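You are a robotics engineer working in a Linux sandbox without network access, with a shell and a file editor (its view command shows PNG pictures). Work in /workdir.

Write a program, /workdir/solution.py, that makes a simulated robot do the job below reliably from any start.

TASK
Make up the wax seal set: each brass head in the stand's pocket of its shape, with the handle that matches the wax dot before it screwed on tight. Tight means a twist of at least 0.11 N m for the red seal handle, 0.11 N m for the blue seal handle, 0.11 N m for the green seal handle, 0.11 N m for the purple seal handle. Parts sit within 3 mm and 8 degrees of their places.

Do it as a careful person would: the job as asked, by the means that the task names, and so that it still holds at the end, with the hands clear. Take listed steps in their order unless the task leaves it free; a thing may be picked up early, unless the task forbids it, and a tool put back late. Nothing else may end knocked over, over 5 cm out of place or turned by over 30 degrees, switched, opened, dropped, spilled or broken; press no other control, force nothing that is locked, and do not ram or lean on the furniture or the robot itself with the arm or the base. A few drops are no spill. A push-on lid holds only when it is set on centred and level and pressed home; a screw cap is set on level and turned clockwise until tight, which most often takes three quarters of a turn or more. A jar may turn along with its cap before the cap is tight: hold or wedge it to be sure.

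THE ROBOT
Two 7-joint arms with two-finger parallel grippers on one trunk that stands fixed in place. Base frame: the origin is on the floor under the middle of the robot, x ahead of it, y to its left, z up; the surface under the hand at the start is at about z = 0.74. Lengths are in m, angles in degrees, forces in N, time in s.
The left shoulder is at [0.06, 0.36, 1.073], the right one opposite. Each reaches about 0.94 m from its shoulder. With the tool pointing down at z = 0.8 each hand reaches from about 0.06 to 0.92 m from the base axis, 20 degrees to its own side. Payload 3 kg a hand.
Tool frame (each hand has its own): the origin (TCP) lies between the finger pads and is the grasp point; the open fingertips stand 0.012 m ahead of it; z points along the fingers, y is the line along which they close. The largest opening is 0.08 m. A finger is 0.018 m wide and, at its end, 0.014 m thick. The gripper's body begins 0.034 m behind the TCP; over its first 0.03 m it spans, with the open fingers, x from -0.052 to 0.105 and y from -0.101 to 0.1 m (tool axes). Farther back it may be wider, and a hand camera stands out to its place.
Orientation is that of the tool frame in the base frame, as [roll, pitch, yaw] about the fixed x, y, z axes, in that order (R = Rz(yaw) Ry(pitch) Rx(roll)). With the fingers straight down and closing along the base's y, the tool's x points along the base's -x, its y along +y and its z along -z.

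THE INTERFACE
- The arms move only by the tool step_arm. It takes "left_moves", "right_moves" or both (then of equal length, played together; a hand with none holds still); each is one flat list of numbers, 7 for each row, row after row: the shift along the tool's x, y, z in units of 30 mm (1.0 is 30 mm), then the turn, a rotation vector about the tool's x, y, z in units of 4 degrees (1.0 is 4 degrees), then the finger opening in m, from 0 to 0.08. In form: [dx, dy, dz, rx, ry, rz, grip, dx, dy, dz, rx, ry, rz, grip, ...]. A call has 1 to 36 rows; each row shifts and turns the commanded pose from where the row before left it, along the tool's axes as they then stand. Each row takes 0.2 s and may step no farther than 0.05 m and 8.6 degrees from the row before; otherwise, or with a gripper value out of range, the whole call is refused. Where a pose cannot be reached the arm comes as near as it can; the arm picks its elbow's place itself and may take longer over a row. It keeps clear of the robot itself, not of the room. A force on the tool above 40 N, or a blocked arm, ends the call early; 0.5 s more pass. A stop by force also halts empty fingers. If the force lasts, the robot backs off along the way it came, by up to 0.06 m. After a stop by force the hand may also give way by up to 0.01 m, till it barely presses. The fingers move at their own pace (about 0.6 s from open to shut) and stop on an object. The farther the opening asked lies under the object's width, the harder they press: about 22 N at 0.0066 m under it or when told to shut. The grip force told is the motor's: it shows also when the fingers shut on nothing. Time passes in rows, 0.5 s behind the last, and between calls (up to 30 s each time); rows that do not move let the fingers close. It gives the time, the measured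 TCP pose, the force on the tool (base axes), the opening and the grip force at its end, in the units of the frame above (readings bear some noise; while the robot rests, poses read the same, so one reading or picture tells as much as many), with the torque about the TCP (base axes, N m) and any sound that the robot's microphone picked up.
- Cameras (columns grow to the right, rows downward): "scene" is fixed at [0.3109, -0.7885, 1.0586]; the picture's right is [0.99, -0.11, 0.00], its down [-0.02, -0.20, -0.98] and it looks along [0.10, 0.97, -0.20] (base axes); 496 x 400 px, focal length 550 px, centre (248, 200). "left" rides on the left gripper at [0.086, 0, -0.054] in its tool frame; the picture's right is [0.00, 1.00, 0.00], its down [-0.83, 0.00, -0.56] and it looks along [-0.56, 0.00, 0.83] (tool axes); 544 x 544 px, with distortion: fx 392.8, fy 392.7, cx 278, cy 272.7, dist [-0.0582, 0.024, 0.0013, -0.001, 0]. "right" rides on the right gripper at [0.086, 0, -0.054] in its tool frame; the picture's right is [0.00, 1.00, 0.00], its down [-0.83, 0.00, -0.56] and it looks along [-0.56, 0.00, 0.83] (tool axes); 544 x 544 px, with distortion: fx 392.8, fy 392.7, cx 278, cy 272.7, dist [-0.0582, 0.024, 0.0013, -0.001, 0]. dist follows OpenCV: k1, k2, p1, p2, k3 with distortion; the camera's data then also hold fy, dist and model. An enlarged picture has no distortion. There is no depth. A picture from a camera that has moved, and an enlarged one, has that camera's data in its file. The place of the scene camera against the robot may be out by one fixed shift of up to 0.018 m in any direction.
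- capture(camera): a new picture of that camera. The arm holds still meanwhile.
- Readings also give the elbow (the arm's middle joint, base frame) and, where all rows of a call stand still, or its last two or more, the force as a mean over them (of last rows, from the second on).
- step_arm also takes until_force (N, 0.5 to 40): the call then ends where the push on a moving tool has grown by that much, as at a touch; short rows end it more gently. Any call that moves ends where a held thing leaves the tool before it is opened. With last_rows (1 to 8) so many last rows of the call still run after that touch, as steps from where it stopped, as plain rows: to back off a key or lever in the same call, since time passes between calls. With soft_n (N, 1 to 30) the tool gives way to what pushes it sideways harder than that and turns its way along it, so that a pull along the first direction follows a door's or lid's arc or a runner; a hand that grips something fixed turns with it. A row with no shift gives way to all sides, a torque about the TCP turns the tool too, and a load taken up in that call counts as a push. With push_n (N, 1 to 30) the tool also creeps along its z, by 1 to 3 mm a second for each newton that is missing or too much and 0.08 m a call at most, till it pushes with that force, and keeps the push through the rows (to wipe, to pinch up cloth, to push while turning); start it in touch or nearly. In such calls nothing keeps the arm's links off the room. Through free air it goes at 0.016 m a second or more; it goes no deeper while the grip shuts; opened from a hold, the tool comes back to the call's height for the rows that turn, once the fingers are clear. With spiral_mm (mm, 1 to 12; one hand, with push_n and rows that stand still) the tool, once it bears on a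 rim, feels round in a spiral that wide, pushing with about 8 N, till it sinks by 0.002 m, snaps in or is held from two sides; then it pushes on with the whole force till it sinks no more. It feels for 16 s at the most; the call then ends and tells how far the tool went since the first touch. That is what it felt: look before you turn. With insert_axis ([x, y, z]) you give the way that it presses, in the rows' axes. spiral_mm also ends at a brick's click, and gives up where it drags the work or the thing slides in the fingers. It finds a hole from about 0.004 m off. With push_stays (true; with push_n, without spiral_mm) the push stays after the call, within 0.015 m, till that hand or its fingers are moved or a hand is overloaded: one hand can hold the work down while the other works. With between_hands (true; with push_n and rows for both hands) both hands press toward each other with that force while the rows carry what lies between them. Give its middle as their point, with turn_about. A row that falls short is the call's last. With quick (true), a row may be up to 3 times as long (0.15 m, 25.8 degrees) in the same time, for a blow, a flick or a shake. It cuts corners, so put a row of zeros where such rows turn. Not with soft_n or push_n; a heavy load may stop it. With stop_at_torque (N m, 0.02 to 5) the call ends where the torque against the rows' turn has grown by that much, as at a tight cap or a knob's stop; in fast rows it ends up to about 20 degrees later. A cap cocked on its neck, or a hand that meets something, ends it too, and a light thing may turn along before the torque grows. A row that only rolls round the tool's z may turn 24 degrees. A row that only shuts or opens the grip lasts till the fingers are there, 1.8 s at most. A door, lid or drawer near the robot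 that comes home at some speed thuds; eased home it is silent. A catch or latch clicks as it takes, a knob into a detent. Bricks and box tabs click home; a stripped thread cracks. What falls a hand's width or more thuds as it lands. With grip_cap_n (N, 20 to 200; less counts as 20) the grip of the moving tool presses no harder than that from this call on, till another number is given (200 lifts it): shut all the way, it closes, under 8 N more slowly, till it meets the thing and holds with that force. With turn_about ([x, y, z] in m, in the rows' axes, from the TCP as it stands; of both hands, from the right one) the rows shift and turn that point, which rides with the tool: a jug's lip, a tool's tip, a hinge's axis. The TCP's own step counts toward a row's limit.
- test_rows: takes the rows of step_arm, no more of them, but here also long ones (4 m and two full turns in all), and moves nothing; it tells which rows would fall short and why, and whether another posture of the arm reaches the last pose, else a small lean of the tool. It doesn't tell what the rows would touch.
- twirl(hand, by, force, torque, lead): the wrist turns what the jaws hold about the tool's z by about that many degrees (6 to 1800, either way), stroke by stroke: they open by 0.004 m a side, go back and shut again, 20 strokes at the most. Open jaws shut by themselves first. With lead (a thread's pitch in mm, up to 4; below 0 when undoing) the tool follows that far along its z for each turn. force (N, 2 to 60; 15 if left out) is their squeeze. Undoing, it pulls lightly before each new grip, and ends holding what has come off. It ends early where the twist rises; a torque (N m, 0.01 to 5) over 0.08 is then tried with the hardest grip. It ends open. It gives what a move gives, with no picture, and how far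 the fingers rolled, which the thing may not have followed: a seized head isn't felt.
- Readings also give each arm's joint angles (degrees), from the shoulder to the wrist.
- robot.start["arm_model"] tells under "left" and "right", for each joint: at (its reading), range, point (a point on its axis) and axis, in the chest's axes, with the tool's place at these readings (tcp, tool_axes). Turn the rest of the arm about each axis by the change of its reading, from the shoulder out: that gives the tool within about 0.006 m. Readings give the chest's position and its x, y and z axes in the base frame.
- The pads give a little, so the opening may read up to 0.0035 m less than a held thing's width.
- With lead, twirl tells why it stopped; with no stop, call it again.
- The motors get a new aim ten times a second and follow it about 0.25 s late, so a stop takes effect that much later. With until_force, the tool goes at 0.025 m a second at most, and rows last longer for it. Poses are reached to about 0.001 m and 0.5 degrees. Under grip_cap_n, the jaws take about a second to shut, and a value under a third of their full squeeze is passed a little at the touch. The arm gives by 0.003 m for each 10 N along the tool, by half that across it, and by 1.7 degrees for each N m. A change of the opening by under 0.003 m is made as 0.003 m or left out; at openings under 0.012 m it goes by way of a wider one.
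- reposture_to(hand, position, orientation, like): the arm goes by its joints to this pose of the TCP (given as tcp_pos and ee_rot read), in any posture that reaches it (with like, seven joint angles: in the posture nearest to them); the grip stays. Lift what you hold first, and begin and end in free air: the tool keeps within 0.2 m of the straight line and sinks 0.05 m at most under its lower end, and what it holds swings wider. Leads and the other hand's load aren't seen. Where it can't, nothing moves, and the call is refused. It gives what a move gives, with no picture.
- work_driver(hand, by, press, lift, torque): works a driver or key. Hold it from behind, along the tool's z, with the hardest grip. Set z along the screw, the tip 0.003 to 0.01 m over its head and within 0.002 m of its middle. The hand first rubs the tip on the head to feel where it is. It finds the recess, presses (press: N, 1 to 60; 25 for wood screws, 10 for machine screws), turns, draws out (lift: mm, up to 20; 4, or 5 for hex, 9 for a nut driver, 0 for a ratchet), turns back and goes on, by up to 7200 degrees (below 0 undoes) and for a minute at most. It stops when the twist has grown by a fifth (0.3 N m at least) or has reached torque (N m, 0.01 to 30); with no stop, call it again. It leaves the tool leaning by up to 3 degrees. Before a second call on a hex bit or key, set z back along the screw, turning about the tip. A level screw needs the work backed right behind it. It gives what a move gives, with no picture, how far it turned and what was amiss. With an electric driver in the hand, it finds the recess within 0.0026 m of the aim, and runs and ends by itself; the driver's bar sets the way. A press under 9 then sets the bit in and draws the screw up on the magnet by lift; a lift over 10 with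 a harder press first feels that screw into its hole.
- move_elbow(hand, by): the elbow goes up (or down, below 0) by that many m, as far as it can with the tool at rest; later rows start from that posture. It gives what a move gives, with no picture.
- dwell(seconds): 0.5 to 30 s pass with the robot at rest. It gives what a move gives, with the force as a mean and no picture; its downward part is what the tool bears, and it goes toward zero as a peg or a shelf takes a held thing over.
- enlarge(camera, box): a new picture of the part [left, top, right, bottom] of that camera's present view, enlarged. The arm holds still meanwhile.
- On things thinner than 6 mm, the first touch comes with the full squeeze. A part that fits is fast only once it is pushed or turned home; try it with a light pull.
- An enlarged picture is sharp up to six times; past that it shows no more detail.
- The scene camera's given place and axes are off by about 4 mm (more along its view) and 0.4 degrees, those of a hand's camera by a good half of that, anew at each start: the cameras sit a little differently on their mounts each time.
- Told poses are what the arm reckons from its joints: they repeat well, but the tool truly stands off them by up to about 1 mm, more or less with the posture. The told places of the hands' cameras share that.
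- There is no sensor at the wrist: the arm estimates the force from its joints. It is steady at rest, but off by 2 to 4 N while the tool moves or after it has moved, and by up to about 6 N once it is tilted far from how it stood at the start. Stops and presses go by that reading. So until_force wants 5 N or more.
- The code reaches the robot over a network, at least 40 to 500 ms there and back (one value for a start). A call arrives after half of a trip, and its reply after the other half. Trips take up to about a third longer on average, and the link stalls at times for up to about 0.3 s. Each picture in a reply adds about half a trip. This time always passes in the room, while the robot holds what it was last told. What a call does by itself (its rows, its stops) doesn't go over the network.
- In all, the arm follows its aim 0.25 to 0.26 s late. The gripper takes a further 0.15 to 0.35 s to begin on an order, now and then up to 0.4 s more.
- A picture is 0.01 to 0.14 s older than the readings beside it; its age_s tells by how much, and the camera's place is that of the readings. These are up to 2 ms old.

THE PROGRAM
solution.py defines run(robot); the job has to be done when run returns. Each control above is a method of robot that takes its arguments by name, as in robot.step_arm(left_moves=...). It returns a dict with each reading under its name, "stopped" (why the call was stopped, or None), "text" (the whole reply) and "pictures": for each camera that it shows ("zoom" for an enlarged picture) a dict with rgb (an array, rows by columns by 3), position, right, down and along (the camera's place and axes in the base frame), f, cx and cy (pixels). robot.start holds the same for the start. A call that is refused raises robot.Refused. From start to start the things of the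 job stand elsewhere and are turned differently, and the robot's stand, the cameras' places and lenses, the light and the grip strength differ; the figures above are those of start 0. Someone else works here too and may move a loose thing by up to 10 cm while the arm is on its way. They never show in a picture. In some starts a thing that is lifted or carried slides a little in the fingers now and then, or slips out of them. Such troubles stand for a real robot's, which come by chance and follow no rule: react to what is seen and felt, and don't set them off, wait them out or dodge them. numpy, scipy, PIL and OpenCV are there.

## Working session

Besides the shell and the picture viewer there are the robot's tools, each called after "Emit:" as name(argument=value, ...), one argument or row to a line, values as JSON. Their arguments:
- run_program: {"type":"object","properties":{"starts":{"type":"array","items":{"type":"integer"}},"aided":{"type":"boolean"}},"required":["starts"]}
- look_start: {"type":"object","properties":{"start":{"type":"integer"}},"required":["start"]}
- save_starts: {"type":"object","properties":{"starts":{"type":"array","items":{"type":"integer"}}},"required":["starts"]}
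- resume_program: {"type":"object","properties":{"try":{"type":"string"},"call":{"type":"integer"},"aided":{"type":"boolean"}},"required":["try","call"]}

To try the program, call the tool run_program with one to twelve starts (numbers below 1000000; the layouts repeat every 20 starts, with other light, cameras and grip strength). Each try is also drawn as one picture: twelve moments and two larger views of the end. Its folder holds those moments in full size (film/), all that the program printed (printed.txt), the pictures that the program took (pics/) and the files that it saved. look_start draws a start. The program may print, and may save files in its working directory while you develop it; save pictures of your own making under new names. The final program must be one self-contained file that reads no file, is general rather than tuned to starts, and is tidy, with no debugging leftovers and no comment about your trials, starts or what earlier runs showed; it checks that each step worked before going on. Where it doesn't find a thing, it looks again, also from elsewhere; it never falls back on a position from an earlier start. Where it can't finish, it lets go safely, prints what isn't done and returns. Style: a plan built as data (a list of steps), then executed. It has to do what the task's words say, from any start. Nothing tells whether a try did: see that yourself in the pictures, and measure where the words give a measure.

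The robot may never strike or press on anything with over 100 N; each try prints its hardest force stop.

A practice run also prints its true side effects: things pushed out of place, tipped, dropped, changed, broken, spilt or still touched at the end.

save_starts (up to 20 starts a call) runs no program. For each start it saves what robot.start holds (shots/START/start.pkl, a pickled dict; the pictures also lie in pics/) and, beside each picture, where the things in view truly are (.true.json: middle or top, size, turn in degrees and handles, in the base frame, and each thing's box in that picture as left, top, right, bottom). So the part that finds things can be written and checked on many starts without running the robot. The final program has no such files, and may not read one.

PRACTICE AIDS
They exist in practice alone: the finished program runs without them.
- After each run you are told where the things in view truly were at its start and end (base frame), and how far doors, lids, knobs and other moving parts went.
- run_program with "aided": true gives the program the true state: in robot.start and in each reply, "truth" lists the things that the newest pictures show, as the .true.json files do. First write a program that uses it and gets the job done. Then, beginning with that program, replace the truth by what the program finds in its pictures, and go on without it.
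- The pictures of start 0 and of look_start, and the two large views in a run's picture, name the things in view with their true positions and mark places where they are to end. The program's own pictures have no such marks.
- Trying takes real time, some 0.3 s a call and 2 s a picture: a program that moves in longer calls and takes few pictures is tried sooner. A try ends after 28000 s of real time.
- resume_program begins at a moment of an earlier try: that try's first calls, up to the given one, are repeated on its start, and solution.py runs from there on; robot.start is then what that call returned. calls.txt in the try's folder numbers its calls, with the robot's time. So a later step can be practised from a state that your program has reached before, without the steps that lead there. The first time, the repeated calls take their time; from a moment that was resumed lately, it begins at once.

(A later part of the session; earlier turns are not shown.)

```bash
cd /workdir && ls && wc -l src/*.py dev/*.py
```

```text
dev
pics
runs
shots
show.py
solution.py
src
start0
v
   111 src/a_geometry.py
   221 src/b_things.py
   174 src/c_arm.py
   269 src/d_vision.py
   223 src/e_bench.py
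   268 src/f_moves.py
    66 src/g_job.py
    60 dev/base.py
    29 dev/collect.py
    36 dev/data.py
    23 dev/e1.py
    35 dev/e2.py
    29 dev/e3.py
     9 dev/e4.py
     9 dev/e5.py
    10 dev/e6.py
    18 dev/e7.py
    23 dev/e8.py
     8 dev/edit.py
    25 dev/m1.py
    78 dev/m2.py
    60 dev/m3.py
    31 dev/m4.py
    22 dev/maps.py
    22 dev/mont.py
    19 dev/rec.py
    43 dev/replay.py
    18 dev/servo.py
    21 dev/side.py
    12 dev/t1.py
    15 dev/t10.py
     8 dev/t11.py
    12 dev/t12.py
     8 dev/t13.py
    26 dev/t14.py
     9 dev/t15.py
    18 dev/t16.py
     8 dev/t17.py
    31 dev/t2.py
    11 dev/t3.py
    17 dev/t4.py
    26 dev/t5.py
    10 dev/t6.py
     8 dev/t7.py
    17 dev/t8.py
    12 dev/t9.py
    77 dev/wrap.py
  2285 total
```

```bash
cd /workdir && cat src/a_geometry.py src/b_things.py
```

```text
"""Makes up the wax seal set: each brass head in its pocket, its handle screwed on tight.

Lengths are in mm and angles in degrees. A pose is a 4 x 4 matrix, in the base frame unless its name says otherwise.
"""
from collections import namedtuple
from functools import cached_property
from itertools import product

import cv2
import numpy as np
from numpy.linalg import inv, norm
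from scipy.optimize import linear_sum_assignment
from scipy.spatial import ConvexHull, cKDTree
from scipy.spatial.transform import Rotation

# ---------------------------------------------------------------- geometry

UP = np.array([0., 0., 1.])
DOWN = np.diag([-1., 1., -1., 1.])


def shift(x=0., y=0., z=0.):
    pose = np.eye(4)
    pose[:3, 3] = x, y, z
    return pose


def turn(x=0., y=0., z=0.):
    """The turn by this rotation vector."""
    pose = np.eye(4)
    pose[:3, :3] = Rotation.from_rotvec([x, y, z], degrees=True).as_matrix()
    return pose


def to_pose(six):
    return shift(*six[:3]) @ turn(*six[3:])


def to_six(pose):
    return np.r_[pose[:3, 3], Rotation.from_matrix(pose[:3, :3]).as_rotvec(degrees=True)]


def carry(pose, points):
    return np.asarray(points, float) @ pose[:3, :3].T + pose[:3, 3]


def unit(vectors):
    return vectors / (norm(vectors, axis=-1, keepdims=True) + 1e-12)


def angle(a, b):
    return np.degrees(np.arccos(np.clip(unit(a) @ unit(b), -1, 1)))


def bearing(vector):
    return np.degrees(np.arctan2(vector[1], vector[0]))


def wrap(degrees):
    return (degrees + 180) % 360 - 180


def swing(a, b):
    """The rotation vector of the least turn that takes direction a to direction b."""
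    return unit(np.cross(a, b)) * angle(a, b)


def tilt(pose):
    return angle(pose[:3, 2], UP)


def tool_pose(target, yaw, lean=0., target_in_tool=(0, 0, 0)):
    """The tool pointing down, leaning about its y, with the target at the given place in its own frame."""
    return shift(*target) @ turn(z=yaw) @ DOWN @ turn(y=lean) @ shift(*np.negative(target_in_tool))


def ngon(sides, a, b=None, phase=0.):
    t = (np.arange(sides) + phase) * 2 * np.pi / sides
    return np.c_[a * np.cos(t), (b or a) * np.sin(t)]


def layer(polygon, z):
    return np.c_[polygon, np.full(len(polygon), float(z))]


def box(x, y, z):
    return np.array([(i, j, k) for i in x for j in y for k in z], float)


def outward(polygon):
    """The outward normal of each side of an anticlockwise polygon."""
    sides = np.roll(polygon, -1, 0) - polygon
    return unit(np.c_[sides[:, 1], -sides[:, 0]])


def widen(polygon, by):
    after = outward(polygon)
    before = np.roll(after, 1, 0)
    return polygon + by * (after + before) / (1 + (after * before).sum(1))[:, None]


def hull(points):
    """The indices of the convex hull of plane points, anticlockwise."""
    return cv2.convexHull(points.astype(np.float32), returnPoints=False)[:, 0]


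def beyond(polygon, points):
    """How far each point lies outside a convex, anticlockwise polygon (below 0: inside)."""
    normals = outward(polygon)
    return (points @ normals.T - (polygon * normals).sum(1)).max(1)


# ---------------------------------------------------------------- what the things look like

def log_ratio(a, b):
    return np.log((a + 8) / (b + 8))


def brassy(rgb):
    red, green, blue = np.moveaxis(rgb, -1, 0)
    return log_ratio(np.minimum(red, 1.3 * green), blue) - 3 * np.maximum(log_ratio(green, red), 0)


def dark(rgb):
    return -np.log(rgb[..., 1] + 10)


def tint(rgb, colour):
    """How strongly pixels show one of the four colours of the wax and the handles (above 0: they do)."""
    red, green, blue = np.moveaxis(rgb, -1, 0)
    return {'red': lambda: np.minimum(0.6 * log_ratio(red, np.maximum(green, blue)), 2.5 * log_ratio(blue, 0.65 * green)),
            'blue': lambda: np.minimum(log_ratio(blue, green), 2 * log_ratio(green, 0.95 * red)),
            'green': lambda: np.minimum(log_ratio(green, red), 2 * log_ratio(green, blue)),
            'purple': lambda: np.minimum(log_ratio(blue, red) * 2, log_ratio(red, green) * 2)}[colour]()


class Solid:
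    """A body made of convex parts. Each part has a mark: a function of colour that is higher on it than beside it.

    The roughness is how far the true outline may lie off the model's.
    """

    def __init__(self, parts, marks=None, roughness=0.08):
        self.parts, self.marks, self.roughness = parts, marks, roughness
        self.points = np.vstack(parts)
        self.bounds = np.array([self.points.min(0), self.points.max(0)])
        self.faces = [np.unique(ConvexHull(part).equations.round(3), axis=0) for part in parts]

    @cached_property
    def skin(self):
        """Points on and just under the surface, 4 mm apart at the most."""
        axes = [np.linspace(low, high, int((high - low) / 4) + 2) for low, high in self.bounds.T]
        grid = np.stack(np.meshgrid(*axes), -1).reshape(-1, 3)
        depth = np.min([(grid @ faces[:, :3].T + faces[:, 3]).max(1) for faces in self.faces], axis=0)
        return np.r_[self.points, grid[(depth < 0.2) & (depth > -3)]]

    def outline(self, view, pose):
        """Points on the outline (own frame), their outward directions in the picture, and their marks."""
        step = max(3, view.scale(pose[:3, 3]))
        pixels = [view.project(carry(pose, part)) for part in self.parts]
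        rims = [hull(part) for part in pixels]
        pieces = []
        for i, rim in enumerate(rims):
            points, at, normals = trace(self.parts[i][rim], pixels[i][rim], step)
            free = np.ones(len(at), bool)
            for j in set(range(len(rims))) - {i}:
                free &= beyond(pixels[j][rims[j]], at + 2 * normals) > 0
            pieces.append((points[free], normals[free], self.marks[i]))
        return pieces

    def hides(self, eye, points, margin):
        """Which points the body covers from the eye (all in its own frame)."""
        hidden = np.zeros(len(points), bool)
        for faces in self.faces:
            near = faces[:, :3] @ eye + faces[:, 3] - margin
            far = points @ faces[:, :3].T + faces[:, 3] - margin
            crossing = near / np.where(near == far, 1e-9, near - far)
            enters = np.where(near > 0, np.where(far < 0, crossing, 2), 0).max(1)
            leaves = np.where((near <= 0) & (far > 0), crossing, 1).min(1)
            hidden |= enters < leaves
        return hidden


def trace(points, pixels, step):
    """Evenly spaced points round a polygon that is given in space and in the picture, with its normals there."""
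    lengths = norm(np.roll(pixels, -1, 0) - pixels, axis=1)
    starts = np.r_[0, np.cumsum(lengths)]
    along = np.arange(step / 2, starts[-1], max(step, starts[-1] / 400))
    side = np.searchsorted(starts, along) - 1
    t = ((along - starts[side]) / lengths[side])[:, None]
    points, at = (a[side] * (1 - t) + np.roll(a, -1, 0)[side] * t for a in (points, pixels))
    return points, at, outward(pixels)[side]


def lathe(profile):
    return np.vstack([layer(ngon(24, radius), z) for radius, z in profile])


def slab(polygon, bottom, top):
    return np.r_[layer(polygon, bottom), layer(polygon, top)]


HALF_HEART = np.array([(0, -15.54), (8.57, -7.41), (14.28, 0.32), (15.49, 6.52), (12.71, 12.1), (7.73, 13.95),
                       (3.08, 12.39), (0, 9.04)])
SHAPES = {'square': ngon(4, 16.26, phase=0.5), 'heart': np.r_[HALF_HEART, HALF_HEART[-2:0:-1] * [-1, 1]],
          'hexagon': ngon(6, 14.5), 'oval': ngon(14, 16.5, 11.23)}
SYMMETRY = {'square': 4, 'heart': 1, 'hexagon': 6, 'oval': 2}
COLOURS = ('red', 'blue', 'green', 'purple')
HANDLE_PROFILE = [(7.85, 0), (7.9, 13.2), (7.5, 14.2), (8.5, 16.9), (6.07, 21.2), (6.07, 27), (7.2, 32.6), (9.8, 42.6),
                  (13, 53.4), (13.72, 60.5), (13.72, 67.5), (11.3, 74.1), (5.8, 78.4)]
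TABLE, MAT, HOLDER = 740., 749., 761.                 # heights of their tops
MAT_SIZE, STAND_SIZE = np.array([780., 235.]), np.array([235., 80., 26.])
POCKET_DEPTH, COLLAR_TOP, STUD_TOP, PITCH = 7., 21.5, 29.5, 1.25
POCKETS = {shape: shift(55 * (i - 1.5), 11, -POCKET_DEPTH) for i, shape in enumerate(SHAPES)}
DOTS = {shape: np.array([pocket[0, 3], -23, 1]) for shape, pocket in POCKETS.items()}


def head_solid(shape):
    """A seal head, from the middle of its face up to the tip of its stud."""
    halves = [HALF_HEART, HALF_HEART * [-1, 1]] if shape == 'heart' else [SHAPES[shape]]
    parts = [slab(half, 0, 16) for half in halves]
    parts += [lathe([(7.2, 16), (6.95, COLLAR_TOP)]), lathe([(3.95, COLLAR_TOP), (3.95, 28), (2.9, STUD_TOP)])]
    return Solid(parts, [brassy] * len(parts))


def handle_solid(colour):
    """A handle, from the foot of its brass ferrule up."""
    parts = [lathe(HANDLE_PROFILE[a:b + 1]) for a, b in ((0, 1), (2, 4), (4, 5), (5, 6), (6, 7), (7, 12))]
    return Solid(parts, [brassy] + [lambda rgb: tint(rgb, colour)] * 5, roughness=0.3)


class StandSolid(Solid):
    """The wood of the stand, from the middle of its top. The pale floors of its pockets count as part of its outline."""

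    def __init__(self):
        arc = 4 * ngon(12, 1)[:4]
        corner = STAND_SIZE[:2] / 2 - 4 + arc
        rim = np.vstack([corner, corner[::-1] * [-1, 1], -corner, corner[::-1] * [1, -1]])
        super().__init__([slab(rim, -19.5, 0)], [dark])

    def outline(self, view, pose):
        pieces = [(points[::2], normals[::2], mark) for points, normals, mark in super().outline(view, pose)]
        for shape, polygon in SHAPES.items():
            rims = [carry(POCKETS[shape], rim) for rim in (layer(widen(polygon, 0.62), POCKET_DEPTH), layer(polygon, 0.4))]
            pixels = [view.project(carry(pose, rim)) for rim in rims]
            for i in (0, 1):
                points, at, normals = trace(rims[i], pixels[i], max(3, view.scale(pose[:3, 3])))
                other = pixels[1 - i].astype(np.float32)
                seen = np.array([cv2.pointPolygonTest(other, tuple(p), False) > 0 for p in at], bool)
                pieces.append((points[seen], normals[seen], dark))
        return pieces


def finger_boxes(opening):
    """The fingers as boxes (lowest and highest corner) in the tool frame."""
    steps = ((9, 14.5, -5, 12), (10.5, 21, -15, -5), (10.5, 26, -34, -15))
    return [np.sort([(-x, side * opening / 2, back), (x, side * (opening / 2 + y), front)], axis=0)
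            for side in (-1, 1) for x, y, back, front in steps]


BODY_BOXES = list(np.array([((-24, -101, -100), (24, 101, -34)),        # the hand
                            ((-54, -26, -95), (-24, 26, -45)),          # the box on its back
                            ((24, -22, -110), (107, 22, -46)),          # the camera
                            ((107, -22, -95), (123, 22, -57)),
                            ((-60, -60, -300), (60, 60, -100))], float))  # the wrist
DOT = Solid([lathe([(9, -1), (9, 1)])])
PEG = Solid([lathe([(40, MAT - HOLDER), (40, 0)]), lathe([(5, 0), (5, 10)])])      # with its quarter of the holder


class Thing:
    """Something on the table. Its pose is None while it is lost. It rides along with what it is `on`."""

    def __init__(self, name, solid, kind=None, symmetry=0):
        self.name, self.solid, self.kind, self.symmetry = name, solid, kind, symmetry
        self.local = self.on = self.last_seen = None

    def put(self, pose, on=None):
        self.on, self.local = on, pose if on is None else inv(on.pose) @ pose
        return self

    def lose(self):
        if self.pose is not None:
            self.last_seen = self.pose
        self.local = self.on = None

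    @property
    def pose(self):
        if self.on is None:
            return self.local
        return None if self.on.pose is None else self.on.pose @ self.local

    @property
    def middle(self):
        return carry(self.pose, self.solid.bounds.mean(0))



# How a part is gripped along its axis and from the side (height over its foot, opening of the fingers), how far the
# tool may lean to stand it up, and from what tilt it then rights itself.
Hold = namedtuple('Hold', 'along across leans slack')
HEAD_HOLD = Hold((29.4, 28), (10, 50), (-30, 50), 30)
HANDLE_HOLD = Hold((62, 38), (60, 44), (-45, 55), 1)


class Part(Thing):
    """A head or a handle. It belongs at `seat` in the frame of its `home`, or up to `travel` below that."""

    def __init__(self, name, solid, kind, symmetry, hold, seat, travel=0.):
        super().__init__(name, solid, kind, symmetry)
        self.hold, self.seat, self.travel = hold, seat, travel
        self.home = None
        self.tight = False
        self.radius = norm(np.ptp(solid.bounds, axis=0)) / 2

    @property
    def at_home(self):
        if self.pose is None or self.home.pose is None or self.on not in (None, self.home):
            return False
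        off = inv(self.home.pose @ self.seat) @ self.pose
        askew = abs(wrap(bearing(off[:3, 0]) * self.symmetry)) / max(self.symmetry, 1)
        return norm(off[:2, 3]) < 2.8 and -self.travel - 3 < off[2, 3] < 3 and tilt(off) < 6 and askew < 9

    def note(self, pose):
        """Takes this as its pose, set true on whatever it stands on."""
        if self.put(pose).at_home:
            local = inv(self.home.pose) @ pose
            place = (0, 0, local[2, 3]) if self.travel else (*local[:2, 3], self.seat[2, 3])
            self.put(self.home.pose @ shift(*place) @ turn(z=bearing(local[:3, 0])), self.home)
        elif tilt(pose) < 2.5:
            for height in TABLE, MAT, HOLDER:
                if abs(pose[2, 3] - height) < 4:
                    self.put(shift(*self.middle[:2], height) @ turn(z=bearing(pose[:3, 0])))
```

```bash
cd /workdir && cat src/c_arm.py src/d_vision.py
```

```text
# ---------------------------------------------------------------- the robot

TWIST = 0.2         # N m: well over the 0.11 that counts as tight, as the arm feels it only roughly


class Setback(Exception):
    """A step did not work out and may be tried again."""


class View:
    """A picture of a hand's camera, free of distortion."""

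    def __init__(self, picture, arm):
        self.rgb = cv2.GaussianBlur(picture['rgb'].astype(np.float32), (0, 0), 0.9)
        self.size = np.array(self.rgb.shape[1::-1])
        self.f = picture['f']
        self.centre = np.array([picture['cx'], picture['cy']]) - 0.5
        self.told = camera_pose(picture)
        self.arm = arm
        self.fingers = Thing('fingers', Solid([box(*corners.T) for corners in finger_boxes(arm.opening)])).put(arm.pose)

    @property
    def camera(self):
        return self.told @ self.arm.mount

    def project(self, points):
        ahead = carry(inv(self.camera), points)
        return ahead[..., :2] / np.maximum(ahead[..., 2:], 1) * self.f + self.centre

    def ray(self, pixel):
        return unit(self.camera[:3, :3] @ np.r_[(pixel - self.centre) / self.f, 1])

    def at_height(self, pixel, z):
        eye, ray = self.camera[:3, 3], self.ray(pixel)
        return eye + ray * (z - eye[2]) / ray[2]

    def scale(self, point):
        """Pixels to the mm at this point."""
        return self.f / max(carry(inv(self.camera), point)[2], 1)

    def sample(self, pixels):
        pixels = pixels.astype(np.float32)
        return cv2.remap(self.rgb, pixels[..., 0], pixels[..., 1], cv2.INTER_LINEAR, borderMode=cv2.BORDER_REPLICATE)


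def camera_pose(picture):
    pose = shift(*np.multiply(picture['position'], 1000))
    pose[:3, :3] = Rotation.from_matrix(np.c_[picture['right'], picture['down'], picture['along']]).as_matrix()
    return pose


class Arm:
    """One arm with its gripper and camera. `mount` is how the camera truly sits against its told place."""

    def __init__(self, robot, hand, readings):
        self.robot, self.hand, self.readings = robot, hand, readings
        self.side = 1 if hand == 'right' else -1
        model, picture = robot.start['arm_model'][hand], robot.start['pictures'][hand]
        self.shoulder = np.add(readings['chest position'], model['point'][0]) * 1000
        self.lens = picture['f'], np.array([picture['cx'], picture['cy']]), np.array(picture['rgb'].shape[1::-1])
        self.camera_in_tool = inv(self.pose) @ camera_pose(picture)
        self.mount = np.eye(4)
        self.grip = 80.
        self.rest = tool_pose((400, -650 * self.side, 1000), 0)

    def read(self, name):
        return np.array(self.readings[f'{self.hand}_{name}'], float)

    @property
    def pose(self):
        pose = shift(*self.read('tcp_pos') * 1000)
        pose[:3, :3] = Rotation.from_euler('xyz', self.read('ee_rot'), degrees=True).as_matrix()
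        return pose

    @property
    def opening(self):
        return float(self.read('opening')) * 1000

    def heading(self, point):
        return bearing(point - self.shoulder)

    def stretch(self, pose):
        """How far the flange is from the shoulder with the tool at this pose."""
        return norm(carry(pose, (0, 0, -210)) - self.shoulder)

    def split(self, pose):
        """A pose as the wrist's roll from the middle of its range, the tool's yaw, and its swing from straight down."""
        off_plumb = swing(-UP, pose[:3, 2])
        yaw = bearing((turn(*-off_plumb) @ pose @ DOWN)[:3, 0])
        middle = self.heading(carry(pose, (0, 0, -210))) + 45 * self.side
        roll = wrap(yaw - middle)
        return roll, middle + roll, off_plumb

    def path(self, start, goals, step, degrees):
        """Poses from start through the goals, in straight lines, with the wrist inside its range."""
        poses = [start]
        for goal in goals:
            a, b = (np.r_[pose[:3, 3], self.split(pose)[2], self.split(pose)[1]] for pose in (poses[-1], goal))
            count = int(max(norm((b - a)[:3]) / step, (norm((b - a)[3:6]) + abs(b[6] - a[6])) / degrees)) + 1
            poses += [to_pose(c[:6]) @ turn(z=c[6]) @ DOWN for c in np.linspace(a, b, count + 1)[1:]]
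        return poses

    def rows(self, poses):
        steps = [to_six(inv(a) @ b) / [30, 30, 30, 4, 4, 4] for a, b in zip(poses, poses[1:])]
        return [float(value) for step in steps for value in (*step, self.grip / 1000)]

    def within_reach(self, pose):
        """The pose, drawn in towards the shoulder if it is too far out."""
        inwards = unit((self.shoulder - pose[:3, 3]) * [1, 1, 0])
        return shift(*inwards * max(self.stretch(pose) - 760, 0)) @ pose

    def reaches(self, *goals):
        rows = self.rows(self.path(self.pose, goals, 150, 45))
        try:
            return 'fall short' not in self.robot.test_rows(**{self.hand + '_moves': rows})['text']
        except self.robot.Refused:
            return False

    def play(self, poses, **options):
        """Goes through poses that begin at the present one. Returns whether it got to the last one."""
        for first in range(0, len(poses) - 1, 36):
            rows = self.rows(poses[first:first + 37])
            self.readings.update(self.robot.step_arm(**{self.hand + '_moves': rows}, **options))
            if self.readings['stopped']:
                return False
        miss = to_six(inv(poses[-1]) @ self.pose)
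        return norm(miss[:3]) < 10 and norm(miss[3:]) < 5

    def move(self, *goals, step=40., **options):
        return self.play(self.path(self.pose, goals, step, 8), **options)

    def go(self, *goals, **options):
        if not self.move(*goals, **options):
            raise Setback(f'the {self.hand} hand did not get through ({self.readings["stopped"] or "out of reach"})')

    def ease(self, goal, back, tolerance, tip=(0, 0, 0)):
        """Brings a point of the tool to its goal with care, coming from the direction `back`.

        The joints overshoot small steps, so what is amiss is taken out a third at a time, and by shifts alone.
        """
        self.go(shift(*back * 14) @ goal, step=5, until_force=9)
        stages = [14, 9, 6, 3.5, 1.5, 0] + [4, 2, 0] * 3
        for distance, then in zip(stages, stages[1:]):
            miss = carry(goal, tip) + back * distance - carry(self.pose, tip)
            along = back * (miss @ back)
            if distance == 0 and norm(miss - along) < tolerance and norm(along) < 0.6:
                break
            correction = 0.35 * ((miss - along) * (norm(miss - along) > 0.8 * tolerance) + along)
            self.go(shift(*correction + back * (then - distance)) @ self.pose, until_force=9)

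    def twirl(self, degrees):
        """Screws in what lies between the fingers. Returns how far they turned and whether the twist was reached."""
        reply = self.robot.twirl(hand=self.hand, by=float(degrees), force=15, torque=TWIST, lead=float(np.copysign(PITCH, degrees)))
        self.readings.update(reply)
        self.grip = self.opening
        return abs(reply['fingers rolled']), 'rose to the torque' in reply['text']

        self.grip = opening
        self.play([self.pose] * 2)

    def look(self, target=None, radius=45.):
        """A picture of what lies within the radius of the target, or of the camera's whole view."""
        f, centre, size = self.lens
        corner, width = np.zeros(2), size
        if target is not None:
            ahead = carry(inv(self.pose @ self.camera_in_tool @ self.mount), target)
            width = np.full(2, np.clip(2 * f * radius / ahead[2], 90, size.min()))
            corner = np.clip(centre + f * ahead[:2] / ahead[2] - width / 2, 0, size - width)
        corner = corner.astype(int)
        reply = self.robot.enlarge(camera=self.hand, box=[int(v) for v in (*corner, *(corner + width.astype(int)))])
        return View(reply['pictures']['zoom'], self)


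# ---------------------------------------------------------------- measuring things in pictures

def unhidden(view, points, others):
    """Which points lie in the picture and are covered neither by the fingers nor by the other things."""
    pixels = view.project(points)
    seen = ((pixels > 4) & (pixels < view.size - 5)).all(1)
    for thing in (view.fingers, *others):
        back = inv(thing.pose)
        seen[seen] = ~thing.solid.hides(carry(back, view.camera[:3, 3]), carry(back, points[seen]), 1.2)
    return seen


def visible_outline(solid, view, pose, others):
    pieces = solid.outline(view, pose)
    points, normals = (np.vstack([piece[i] for piece in pieces]) for i in (0, 1))
    marks = np.array([mark for own, _, mark in pieces for _ in own])
    seen = unhidden(view, carry(pose, points), others)
    return points[seen], normals[seen], marks[seen]


def marked(colours, marks):
    values = np.zeros(colours.shape[:-1], np.float32)
    for mark in set(marks):
        values[marks == mark] = mark(colours[marks == mark])
    return values


def slide_outline(view, pixels, normals, marks, reach, scale):
    """Shifts an outline as a whole to where it fits best. Returns each point's way along its normal."""
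    steps = np.linspace(-reach, reach, 2 * int(reach / scale / 1.5) + 3)
    shifts = np.stack(np.meshgrid(steps, steps), -1).reshape(-1, 2)
    inner, outer = (marked(view.sample((pixels + side * 1.5 * scale * normals)[:, None] + shifts), marks)
                    for side in (-1, 1))
    score = np.clip(inner - outer, -0.4, 0.4).mean(0) - 0.02 * norm(shifts, axis=1) / reach
    return normals @ shifts[score.argmax()], np.ones(len(pixels), bool)


def find_edges(view, pixels, normals, marks, reach):
    """For each point of an outline, the way along its normal to the best edge, and whether there is one."""
    reach = max(int(reach), 3)
    ways = np.arange(-reach - 3, reach + 4)
    colours = view.sample(pixels[:, None] + ways[:, None] * normals[:, None])
    values = marked(colours, marks)
    logs = np.log(colours + 25)
    slope = (norm(colours[:, 2:] - colours[:, :-2], axis=2) / (colours[:, 1:-1].mean(2) + 40)
             + norm(logs[:, 2:] - logs[:, :-2], axis=2))[:, 2:-2]
    ways = ways[3:-3]
    merit = slope * (0.15 + np.clip((values[:, :-6] - values[:, 6:]) / 0.3, 0, 1)) * np.exp(-0.5 * (ways / reach) ** 2)
    peaks = (slope[:, 1:-1] >= slope[:, :-2]) & (slope[:, 1:-1] >= slope[:, 2:])
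    best, rows = (merit[:, 1:-1] * peaks).argmax(1) + 1, np.arange(len(pixels))
    before, peak, after = (slope[rows, best + i] for i in (-1, 0, 1))
    between = np.clip(0.5 * (before - after) / np.minimum(before - 2 * peak + after, -1e-6), -0.5, 0.5)
    return ways[best] + between, (peak > 0.1) & peaks[rows, best - 1]


def fit(solid, views, guess, spread, others=(), slide=0., frame=None, calibrate=False):
    """Lays a body's outline on the edges in the views. Returns its pose and the share of the outline that was found.

    The spread tells how far the pose may stray from the guess along and about the axes of the frame (by default
    the base's axes, at the body's middle). With calibrate, the camera's mount is fitted too.
    """
    pose, arm, share = guess, views[0].arm, 0.
    if frame is None:
        frame = shift(*carry(guess, solid.bounds.mean(0)))
    mount_spread = (3, 3, 6, 0.3, 0.3, 0.3) if calibrate else (1e-3,) * 6
    stiffness = 1 / np.r_[spread, mount_spread, (0.25, 0.25, 0.25, solid.roughness) * len(views)] ** 2
    for stage, reach in enumerate([slide] * (slide > 0) + [3.5, 2.5, 1.5, 1., 1.]):
        blocks, gaps, found, grain = [], [], [], []
        for i, view in enumerate(views):
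            points, normals, marks = visible_outline(solid, view, pose, others)
            if len(points) < 15:
                continue
            pixels, to_camera = view.project(carry(pose, points)), inv(view.camera) @ frame
            points = carry(inv(frame) @ pose, points)
            ahead = carry(to_camera, points)
            scales = view.f / ahead[:, 2]
            if slide and stage == 0:
                ways, there = slide_outline(view, pixels, normals, marks, reach * scales.mean(), scales.mean())
            else:
                ways, there = find_edges(view, pixels, normals, marks, reach * scales.mean())
            push = np.c_[normals, -(normals * ahead[:, :2]).sum(1) / ahead[:, 2]]
            own = push @ to_camera[:3, :3]
            block = np.zeros((len(points), len(stiffness)))
            block[:, :12] = np.c_[own, np.radians(np.cross(points, own)), -push, -np.radians(np.cross(ahead, push))]
            block[:, 12 + 4 * i:16 + 4 * i] = np.c_[push, np.ones(len(push))]
            blocks.append(block), gaps.append(ways / scales), found.append(there), grain.append(1 / scales)
        if not blocks:
            return guess, 0.
        slopes, gaps, found, grain = (np.concatenate(a) for a in (blocks, gaps, found, grain))
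        strayed = np.r_[to_six(inv(frame) @ pose @ inv(guess) @ frame), to_six(arm.mount) * calibrate, np.zeros(4 * len(views))]
        rest, noise = gaps, np.maximum(0.15 * reach, 0.4 * grain)
        for width in (4, 2, 1, 1):
            weights = found / (1 + (rest / noise / width) ** 2) / noise ** 2
            change = np.linalg.solve(slopes.T @ (slopes * weights[:, None]) + np.diag(stiffness),
                                     slopes.T @ (weights * gaps) - stiffness * strayed)
            rest = gaps - slopes @ change
        pose = frame @ to_pose(change[:6]) @ inv(frame) @ pose
        if calibrate:
            arm.mount = arm.mount @ to_pose(change[6:12])
        share = np.mean(found & (abs(rest) < np.maximum(0.35, 1.2 * grain)))
    return pose, share


def follow(thing, views, others, loose, tight, frame=None):
    """Fits a thing near its known pose: with the tight spread, unless the loose one shows that it has moved."""
    frame = shift(*thing.middle) if frame is None else frame
    slide = 2 * max(loose[:3])
    pose, share = fit(thing.solid, views, thing.pose, loose, others, slide, frame)
    if (abs(to_six(inv(frame) @ pose @ inv(thing.pose) @ frame)) < 3.5 * np.array(tight)).all():
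        return fit(thing.solid, views, thing.pose, tight, others, slide, frame)
    return fit(thing.solid, views, pose, loose, others, 0, frame)


Patch = namedtuple('Patch', 'point area pixels')


def patches_of(view, kind, z, others, strictness=1.):
    """The patches of brass or of a colour, apart from the other things; places and areas are taken at height z."""
    mask = brassy(view.rgb) > 0.8 * strictness if kind == 'brass' else tint(view.rgb, kind) > 0.5 * strictness - 0.2
    mask, scale = mask.astype(np.uint8), view.f / abs(view.camera[2, 3] - z)
    for thing in others:
        if (carry(inv(view.camera) @ thing.pose, thing.solid.points)[:, 2] > 20).all():
            for part in thing.solid.parts:
                pixels = view.project(carry(thing.pose, part))
                rim = [pixels[hull(pixels)].round().astype(np.int32)]
                cv2.fillPoly(mask, rim, 0)
                cv2.polylines(mask, rim, True, 0, max(int(3 * scale), 7))
    mask = cv2.morphologyEx(mask, cv2.MORPH_OPEN, np.ones((3 + 2 * int(scale / 4),) * 2, np.uint8))
    join = 1 + 2 * int(scale * (2 if kind == 'brass' else 5) + 0.5)
    count, labels = cv2.connectedComponents(cv2.dilate(mask, np.ones((join, join), np.uint8)))
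    patches = []
    for label in range(1, count):
        pixels = np.argwhere((labels == label) & (mask > 0))[:, ::-1].astype(np.float32)
        if len(pixels) > 20 and view.ray(pixels.mean(0))[2] < -0.3:
            point = view.at_height(pixels.mean(0), z)
            patches.append(Patch(point, cv2.contourArea(pixels[hull(pixels)]) / view.scale(point) ** 2, pixels))
    return [patch for patch in patches if 150 < patch.area < 2200]


def attitudes(spacing, spins):
    """Rotations that tilt the z axis every way but upside down, each with these spins about it."""
    tilts = [(slope * np.cos(t), slope * np.sin(t), 0) for slope in np.arange(0, 135, spacing)
             for t in np.linspace(0, 2 * np.pi, int(360 * np.sin(np.radians(slope)) / spacing) + 1, endpoint=False)]
    tilts = Rotation.from_rotvec(tilts, degrees=True).as_matrix()
    return np.concatenate([tilts @ turn(z=spin)[:3, :3] for spin in spins])


def guesses(thing, views, patches):
    """A few poses, unlike each other, in which the thing would show as these patches in these views."""
    planes = []
    for view, (_, _, pixels) in zip(views, patches):
        for direction in ngon(24, 1):
            touch = pixels[(pixels @ direction).argmax()]
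            normal = unit(view.camera[:3, :3] @ np.r_[direction, -direction @ (touch - view.centre) / view.f])
            planes.append(np.r_[normal, normal @ view.camera[:3, 3]])
    normals, offsets = np.hsplit(np.array(planes), [3])
    if thing.symmetry:
        points, rotations = thing.solid.points, attitudes(10, np.arange(0, 360 / thing.symmetry, 10))
    else:
        points, rotations = np.vstack(thing.solid.parts[1:]), attitudes(6, [0])
    corners = points[ConvexHull(points).vertices].T.astype(np.float32)
    room = offsets.T - np.array([((normal @ rotations).astype(np.float32) @ corners).max(1) for normal in normals]).T
    places = room @ np.linalg.pinv(normals).T
    poses = []
    for i in np.argsort(abs(room - places @ normals.T).mean(1))[:300]:
        pose = shift(*places[i])
        pose[:3, :3] = rotations[i]
        if len(poses) < 4 and all(norm(to_six(inv(other) @ pose)[3:]) > 25 for other in poses):
            poses.append(pose)
    return poses


def recognise(things, views, place, others):
    """Which of these things of one kind lies near the place, and how: (share of its outline found, thing, pose)."""
    def candidates():
        yield [(thing, thing.last_seen) for thing in things
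               if thing.last_seen is not None and norm((thing.last_seen[:3, 3] - place)[:2]) < 15]
        masked = [other for other in others if other.kind == things[0].kind or other.kind in COLOURS]
        for strictness in (1., 0.7, 0.5):
            patches = [patches_of(view, things[0].kind, place[2], masked, strictness) for view in views]
            if all(patches):
                patches = [min(found, key=lambda patch: norm(patch.point - place)) for found in patches]
                yield [(thing, guess) for thing in things for guess in guesses(thing, views, patches)]

    best = 0., None, None
    for batch in candidates():
        for thing, guess in batch:
            rest = [other for other in others if other is not thing]
            pose, share = fit(thing.solid, views, guess, (3, 3, 3, 10, 10, 10), rest, slide=3)
            if 0.4 < share < 0.85:
                pose, share = fit(thing.solid, views, pose, (3, 3, 3, 10, 10, 10), rest)
            best = max(best, (share, thing, pose), key=lambda result: result[0])
        if best[0] > 0.85:
            break
    return best


# ---------------------------------------------------------------- the table from above

CELL = 3.
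GRID = np.stack(np.meshgrid(np.arange(200, 1000, CELL), np.arange(-650, 700, CELL), indexing='ij'), -1)


def from_above(view, z):
    """A view's colours on the grid at this height, and where it shows them."""
    points = layer(GRID.reshape(-1, 2), z)
    seen = unhidden(view, points, ()).reshape(GRID.shape[:2])
    seen = cv2.erode(seen.astype(np.uint8), np.ones((5, 5), np.uint8)) > 0
    return view.sample(view.project(points).reshape(GRID.shape)), seen


def place_pattern(maps, pattern, radius, yaws, z):
    """The pose at which a pattern (weights for each map at x, y of its own) matches the maps best."""
    half = int(radius / CELL)
    around = np.stack(np.meshgrid(*[np.arange(-half, half + 1) * CELL] * 2, indexing='ij'), -1)
    best = -np.inf, None
    for yaw in yaws:
        weights = pattern(*np.moveaxis(around @ turn(z=yaw)[:2, :2], -1, 0))
        score = sum(cv2.filter2D(m.astype(np.float32), -1, w.astype(np.float32), borderType=cv2.BORDER_CONSTANT)
                    for m, w in zip(maps, weights))
        if score.max() > best[0]:
            best = score.max(), shift(*GRID.reshape(-1, 2)[score.argmax()], z) @ turn(z=yaw)
    return best[1]


def find_mat(views):
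    """The mat is a little warmer in colour than the table round it."""
    total = count = 0
    for view in views:
        colours, seen = from_above(view, MAT)
        warmth = log_ratio(colours[..., 0], colours[..., 2])
        seen &= (abs(warmth - np.median(warmth[seen])) < 0.25) & (abs(log_ratio(colours[..., 0], colours[..., 1])) < 0.16)
        near = [cv2.blur(a.astype(np.float32), (17, 17)) for a in (warmth * seen, seen)]
        total, count = total + seen * np.clip(warmth - near[0] / (near[1] + 1e-6), -0.05, 0.05), count + seen

    def pattern(x, y):
        outside = np.maximum(abs(x) - MAT_SIZE[0] / 2, abs(y) - MAT_SIZE[1] / 2)
        return [-np.sign(outside) * (abs(outside) < 12)]

    maps = [total / np.maximum(count, 1)]
    rough = place_pattern(maps, pattern, 430, np.arange(60, 121, 2), MAT)
    return place_pattern(maps, pattern, 430, bearing(rough[:3, 0]) + np.arange(-1.5, 2, 0.5), MAT)


def find_stand(views):
    """The stand is a dark brown bar with a row of pockets and a row of coloured dots."""
    top = MAT + STAND_SIZE[2]
    total = count = 0
    for view in views:
        colours, seen = from_above(view, top)
        wax = np.clip(np.max([tint(colours, colour) for colour in COLOURS], axis=0) / 0.3 - 0.5, 0, 1)
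        wood = np.clip((0.85 - colours[..., 1] / np.percentile(colours[seen, 1], 70)) / 0.25, 0, 1)
        wood *= (1 - wax) * (brassy(colours) < 0.7) * (colours[..., 0] > 0.95 * colours[..., 2])
        total, count = total + seen * np.array([wood, wax]), count + seen

    def pattern(x, y):
        outside = np.maximum(abs(x) - STAND_SIZE[0] / 2, abs(y) - STAND_SIZE[1] / 2)
        pockets = np.min([np.hypot(x - p[0, 3], y - p[1, 3]) for p in POCKETS.values()], axis=0)
        dots = np.min([np.hypot(x - d[0], y - d[1]) for d in DOTS.values()], axis=0)
        wood, rim = (outside < 0) & (pockets > 15) & (dots > 11), (outside > 0) & (outside < 25)
        holes = (pockets < 10) | (dots < 9)
        return [wood / wood.sum() - 0.6 * rim / rim.sum() - 0.4 * holes / holes.sum(),
                0.5 * ((dots < 9) / (dots < 9).sum() - wood / wood.sum())]

    maps = total / np.maximum(count, 1)
    rough = place_pattern(maps, pattern, 160, np.arange(0, 360, 5), top)
    return place_pattern(maps, pattern, 160, bearing(rough[:3, 0]) + np.arange(-4, 5), top)
```

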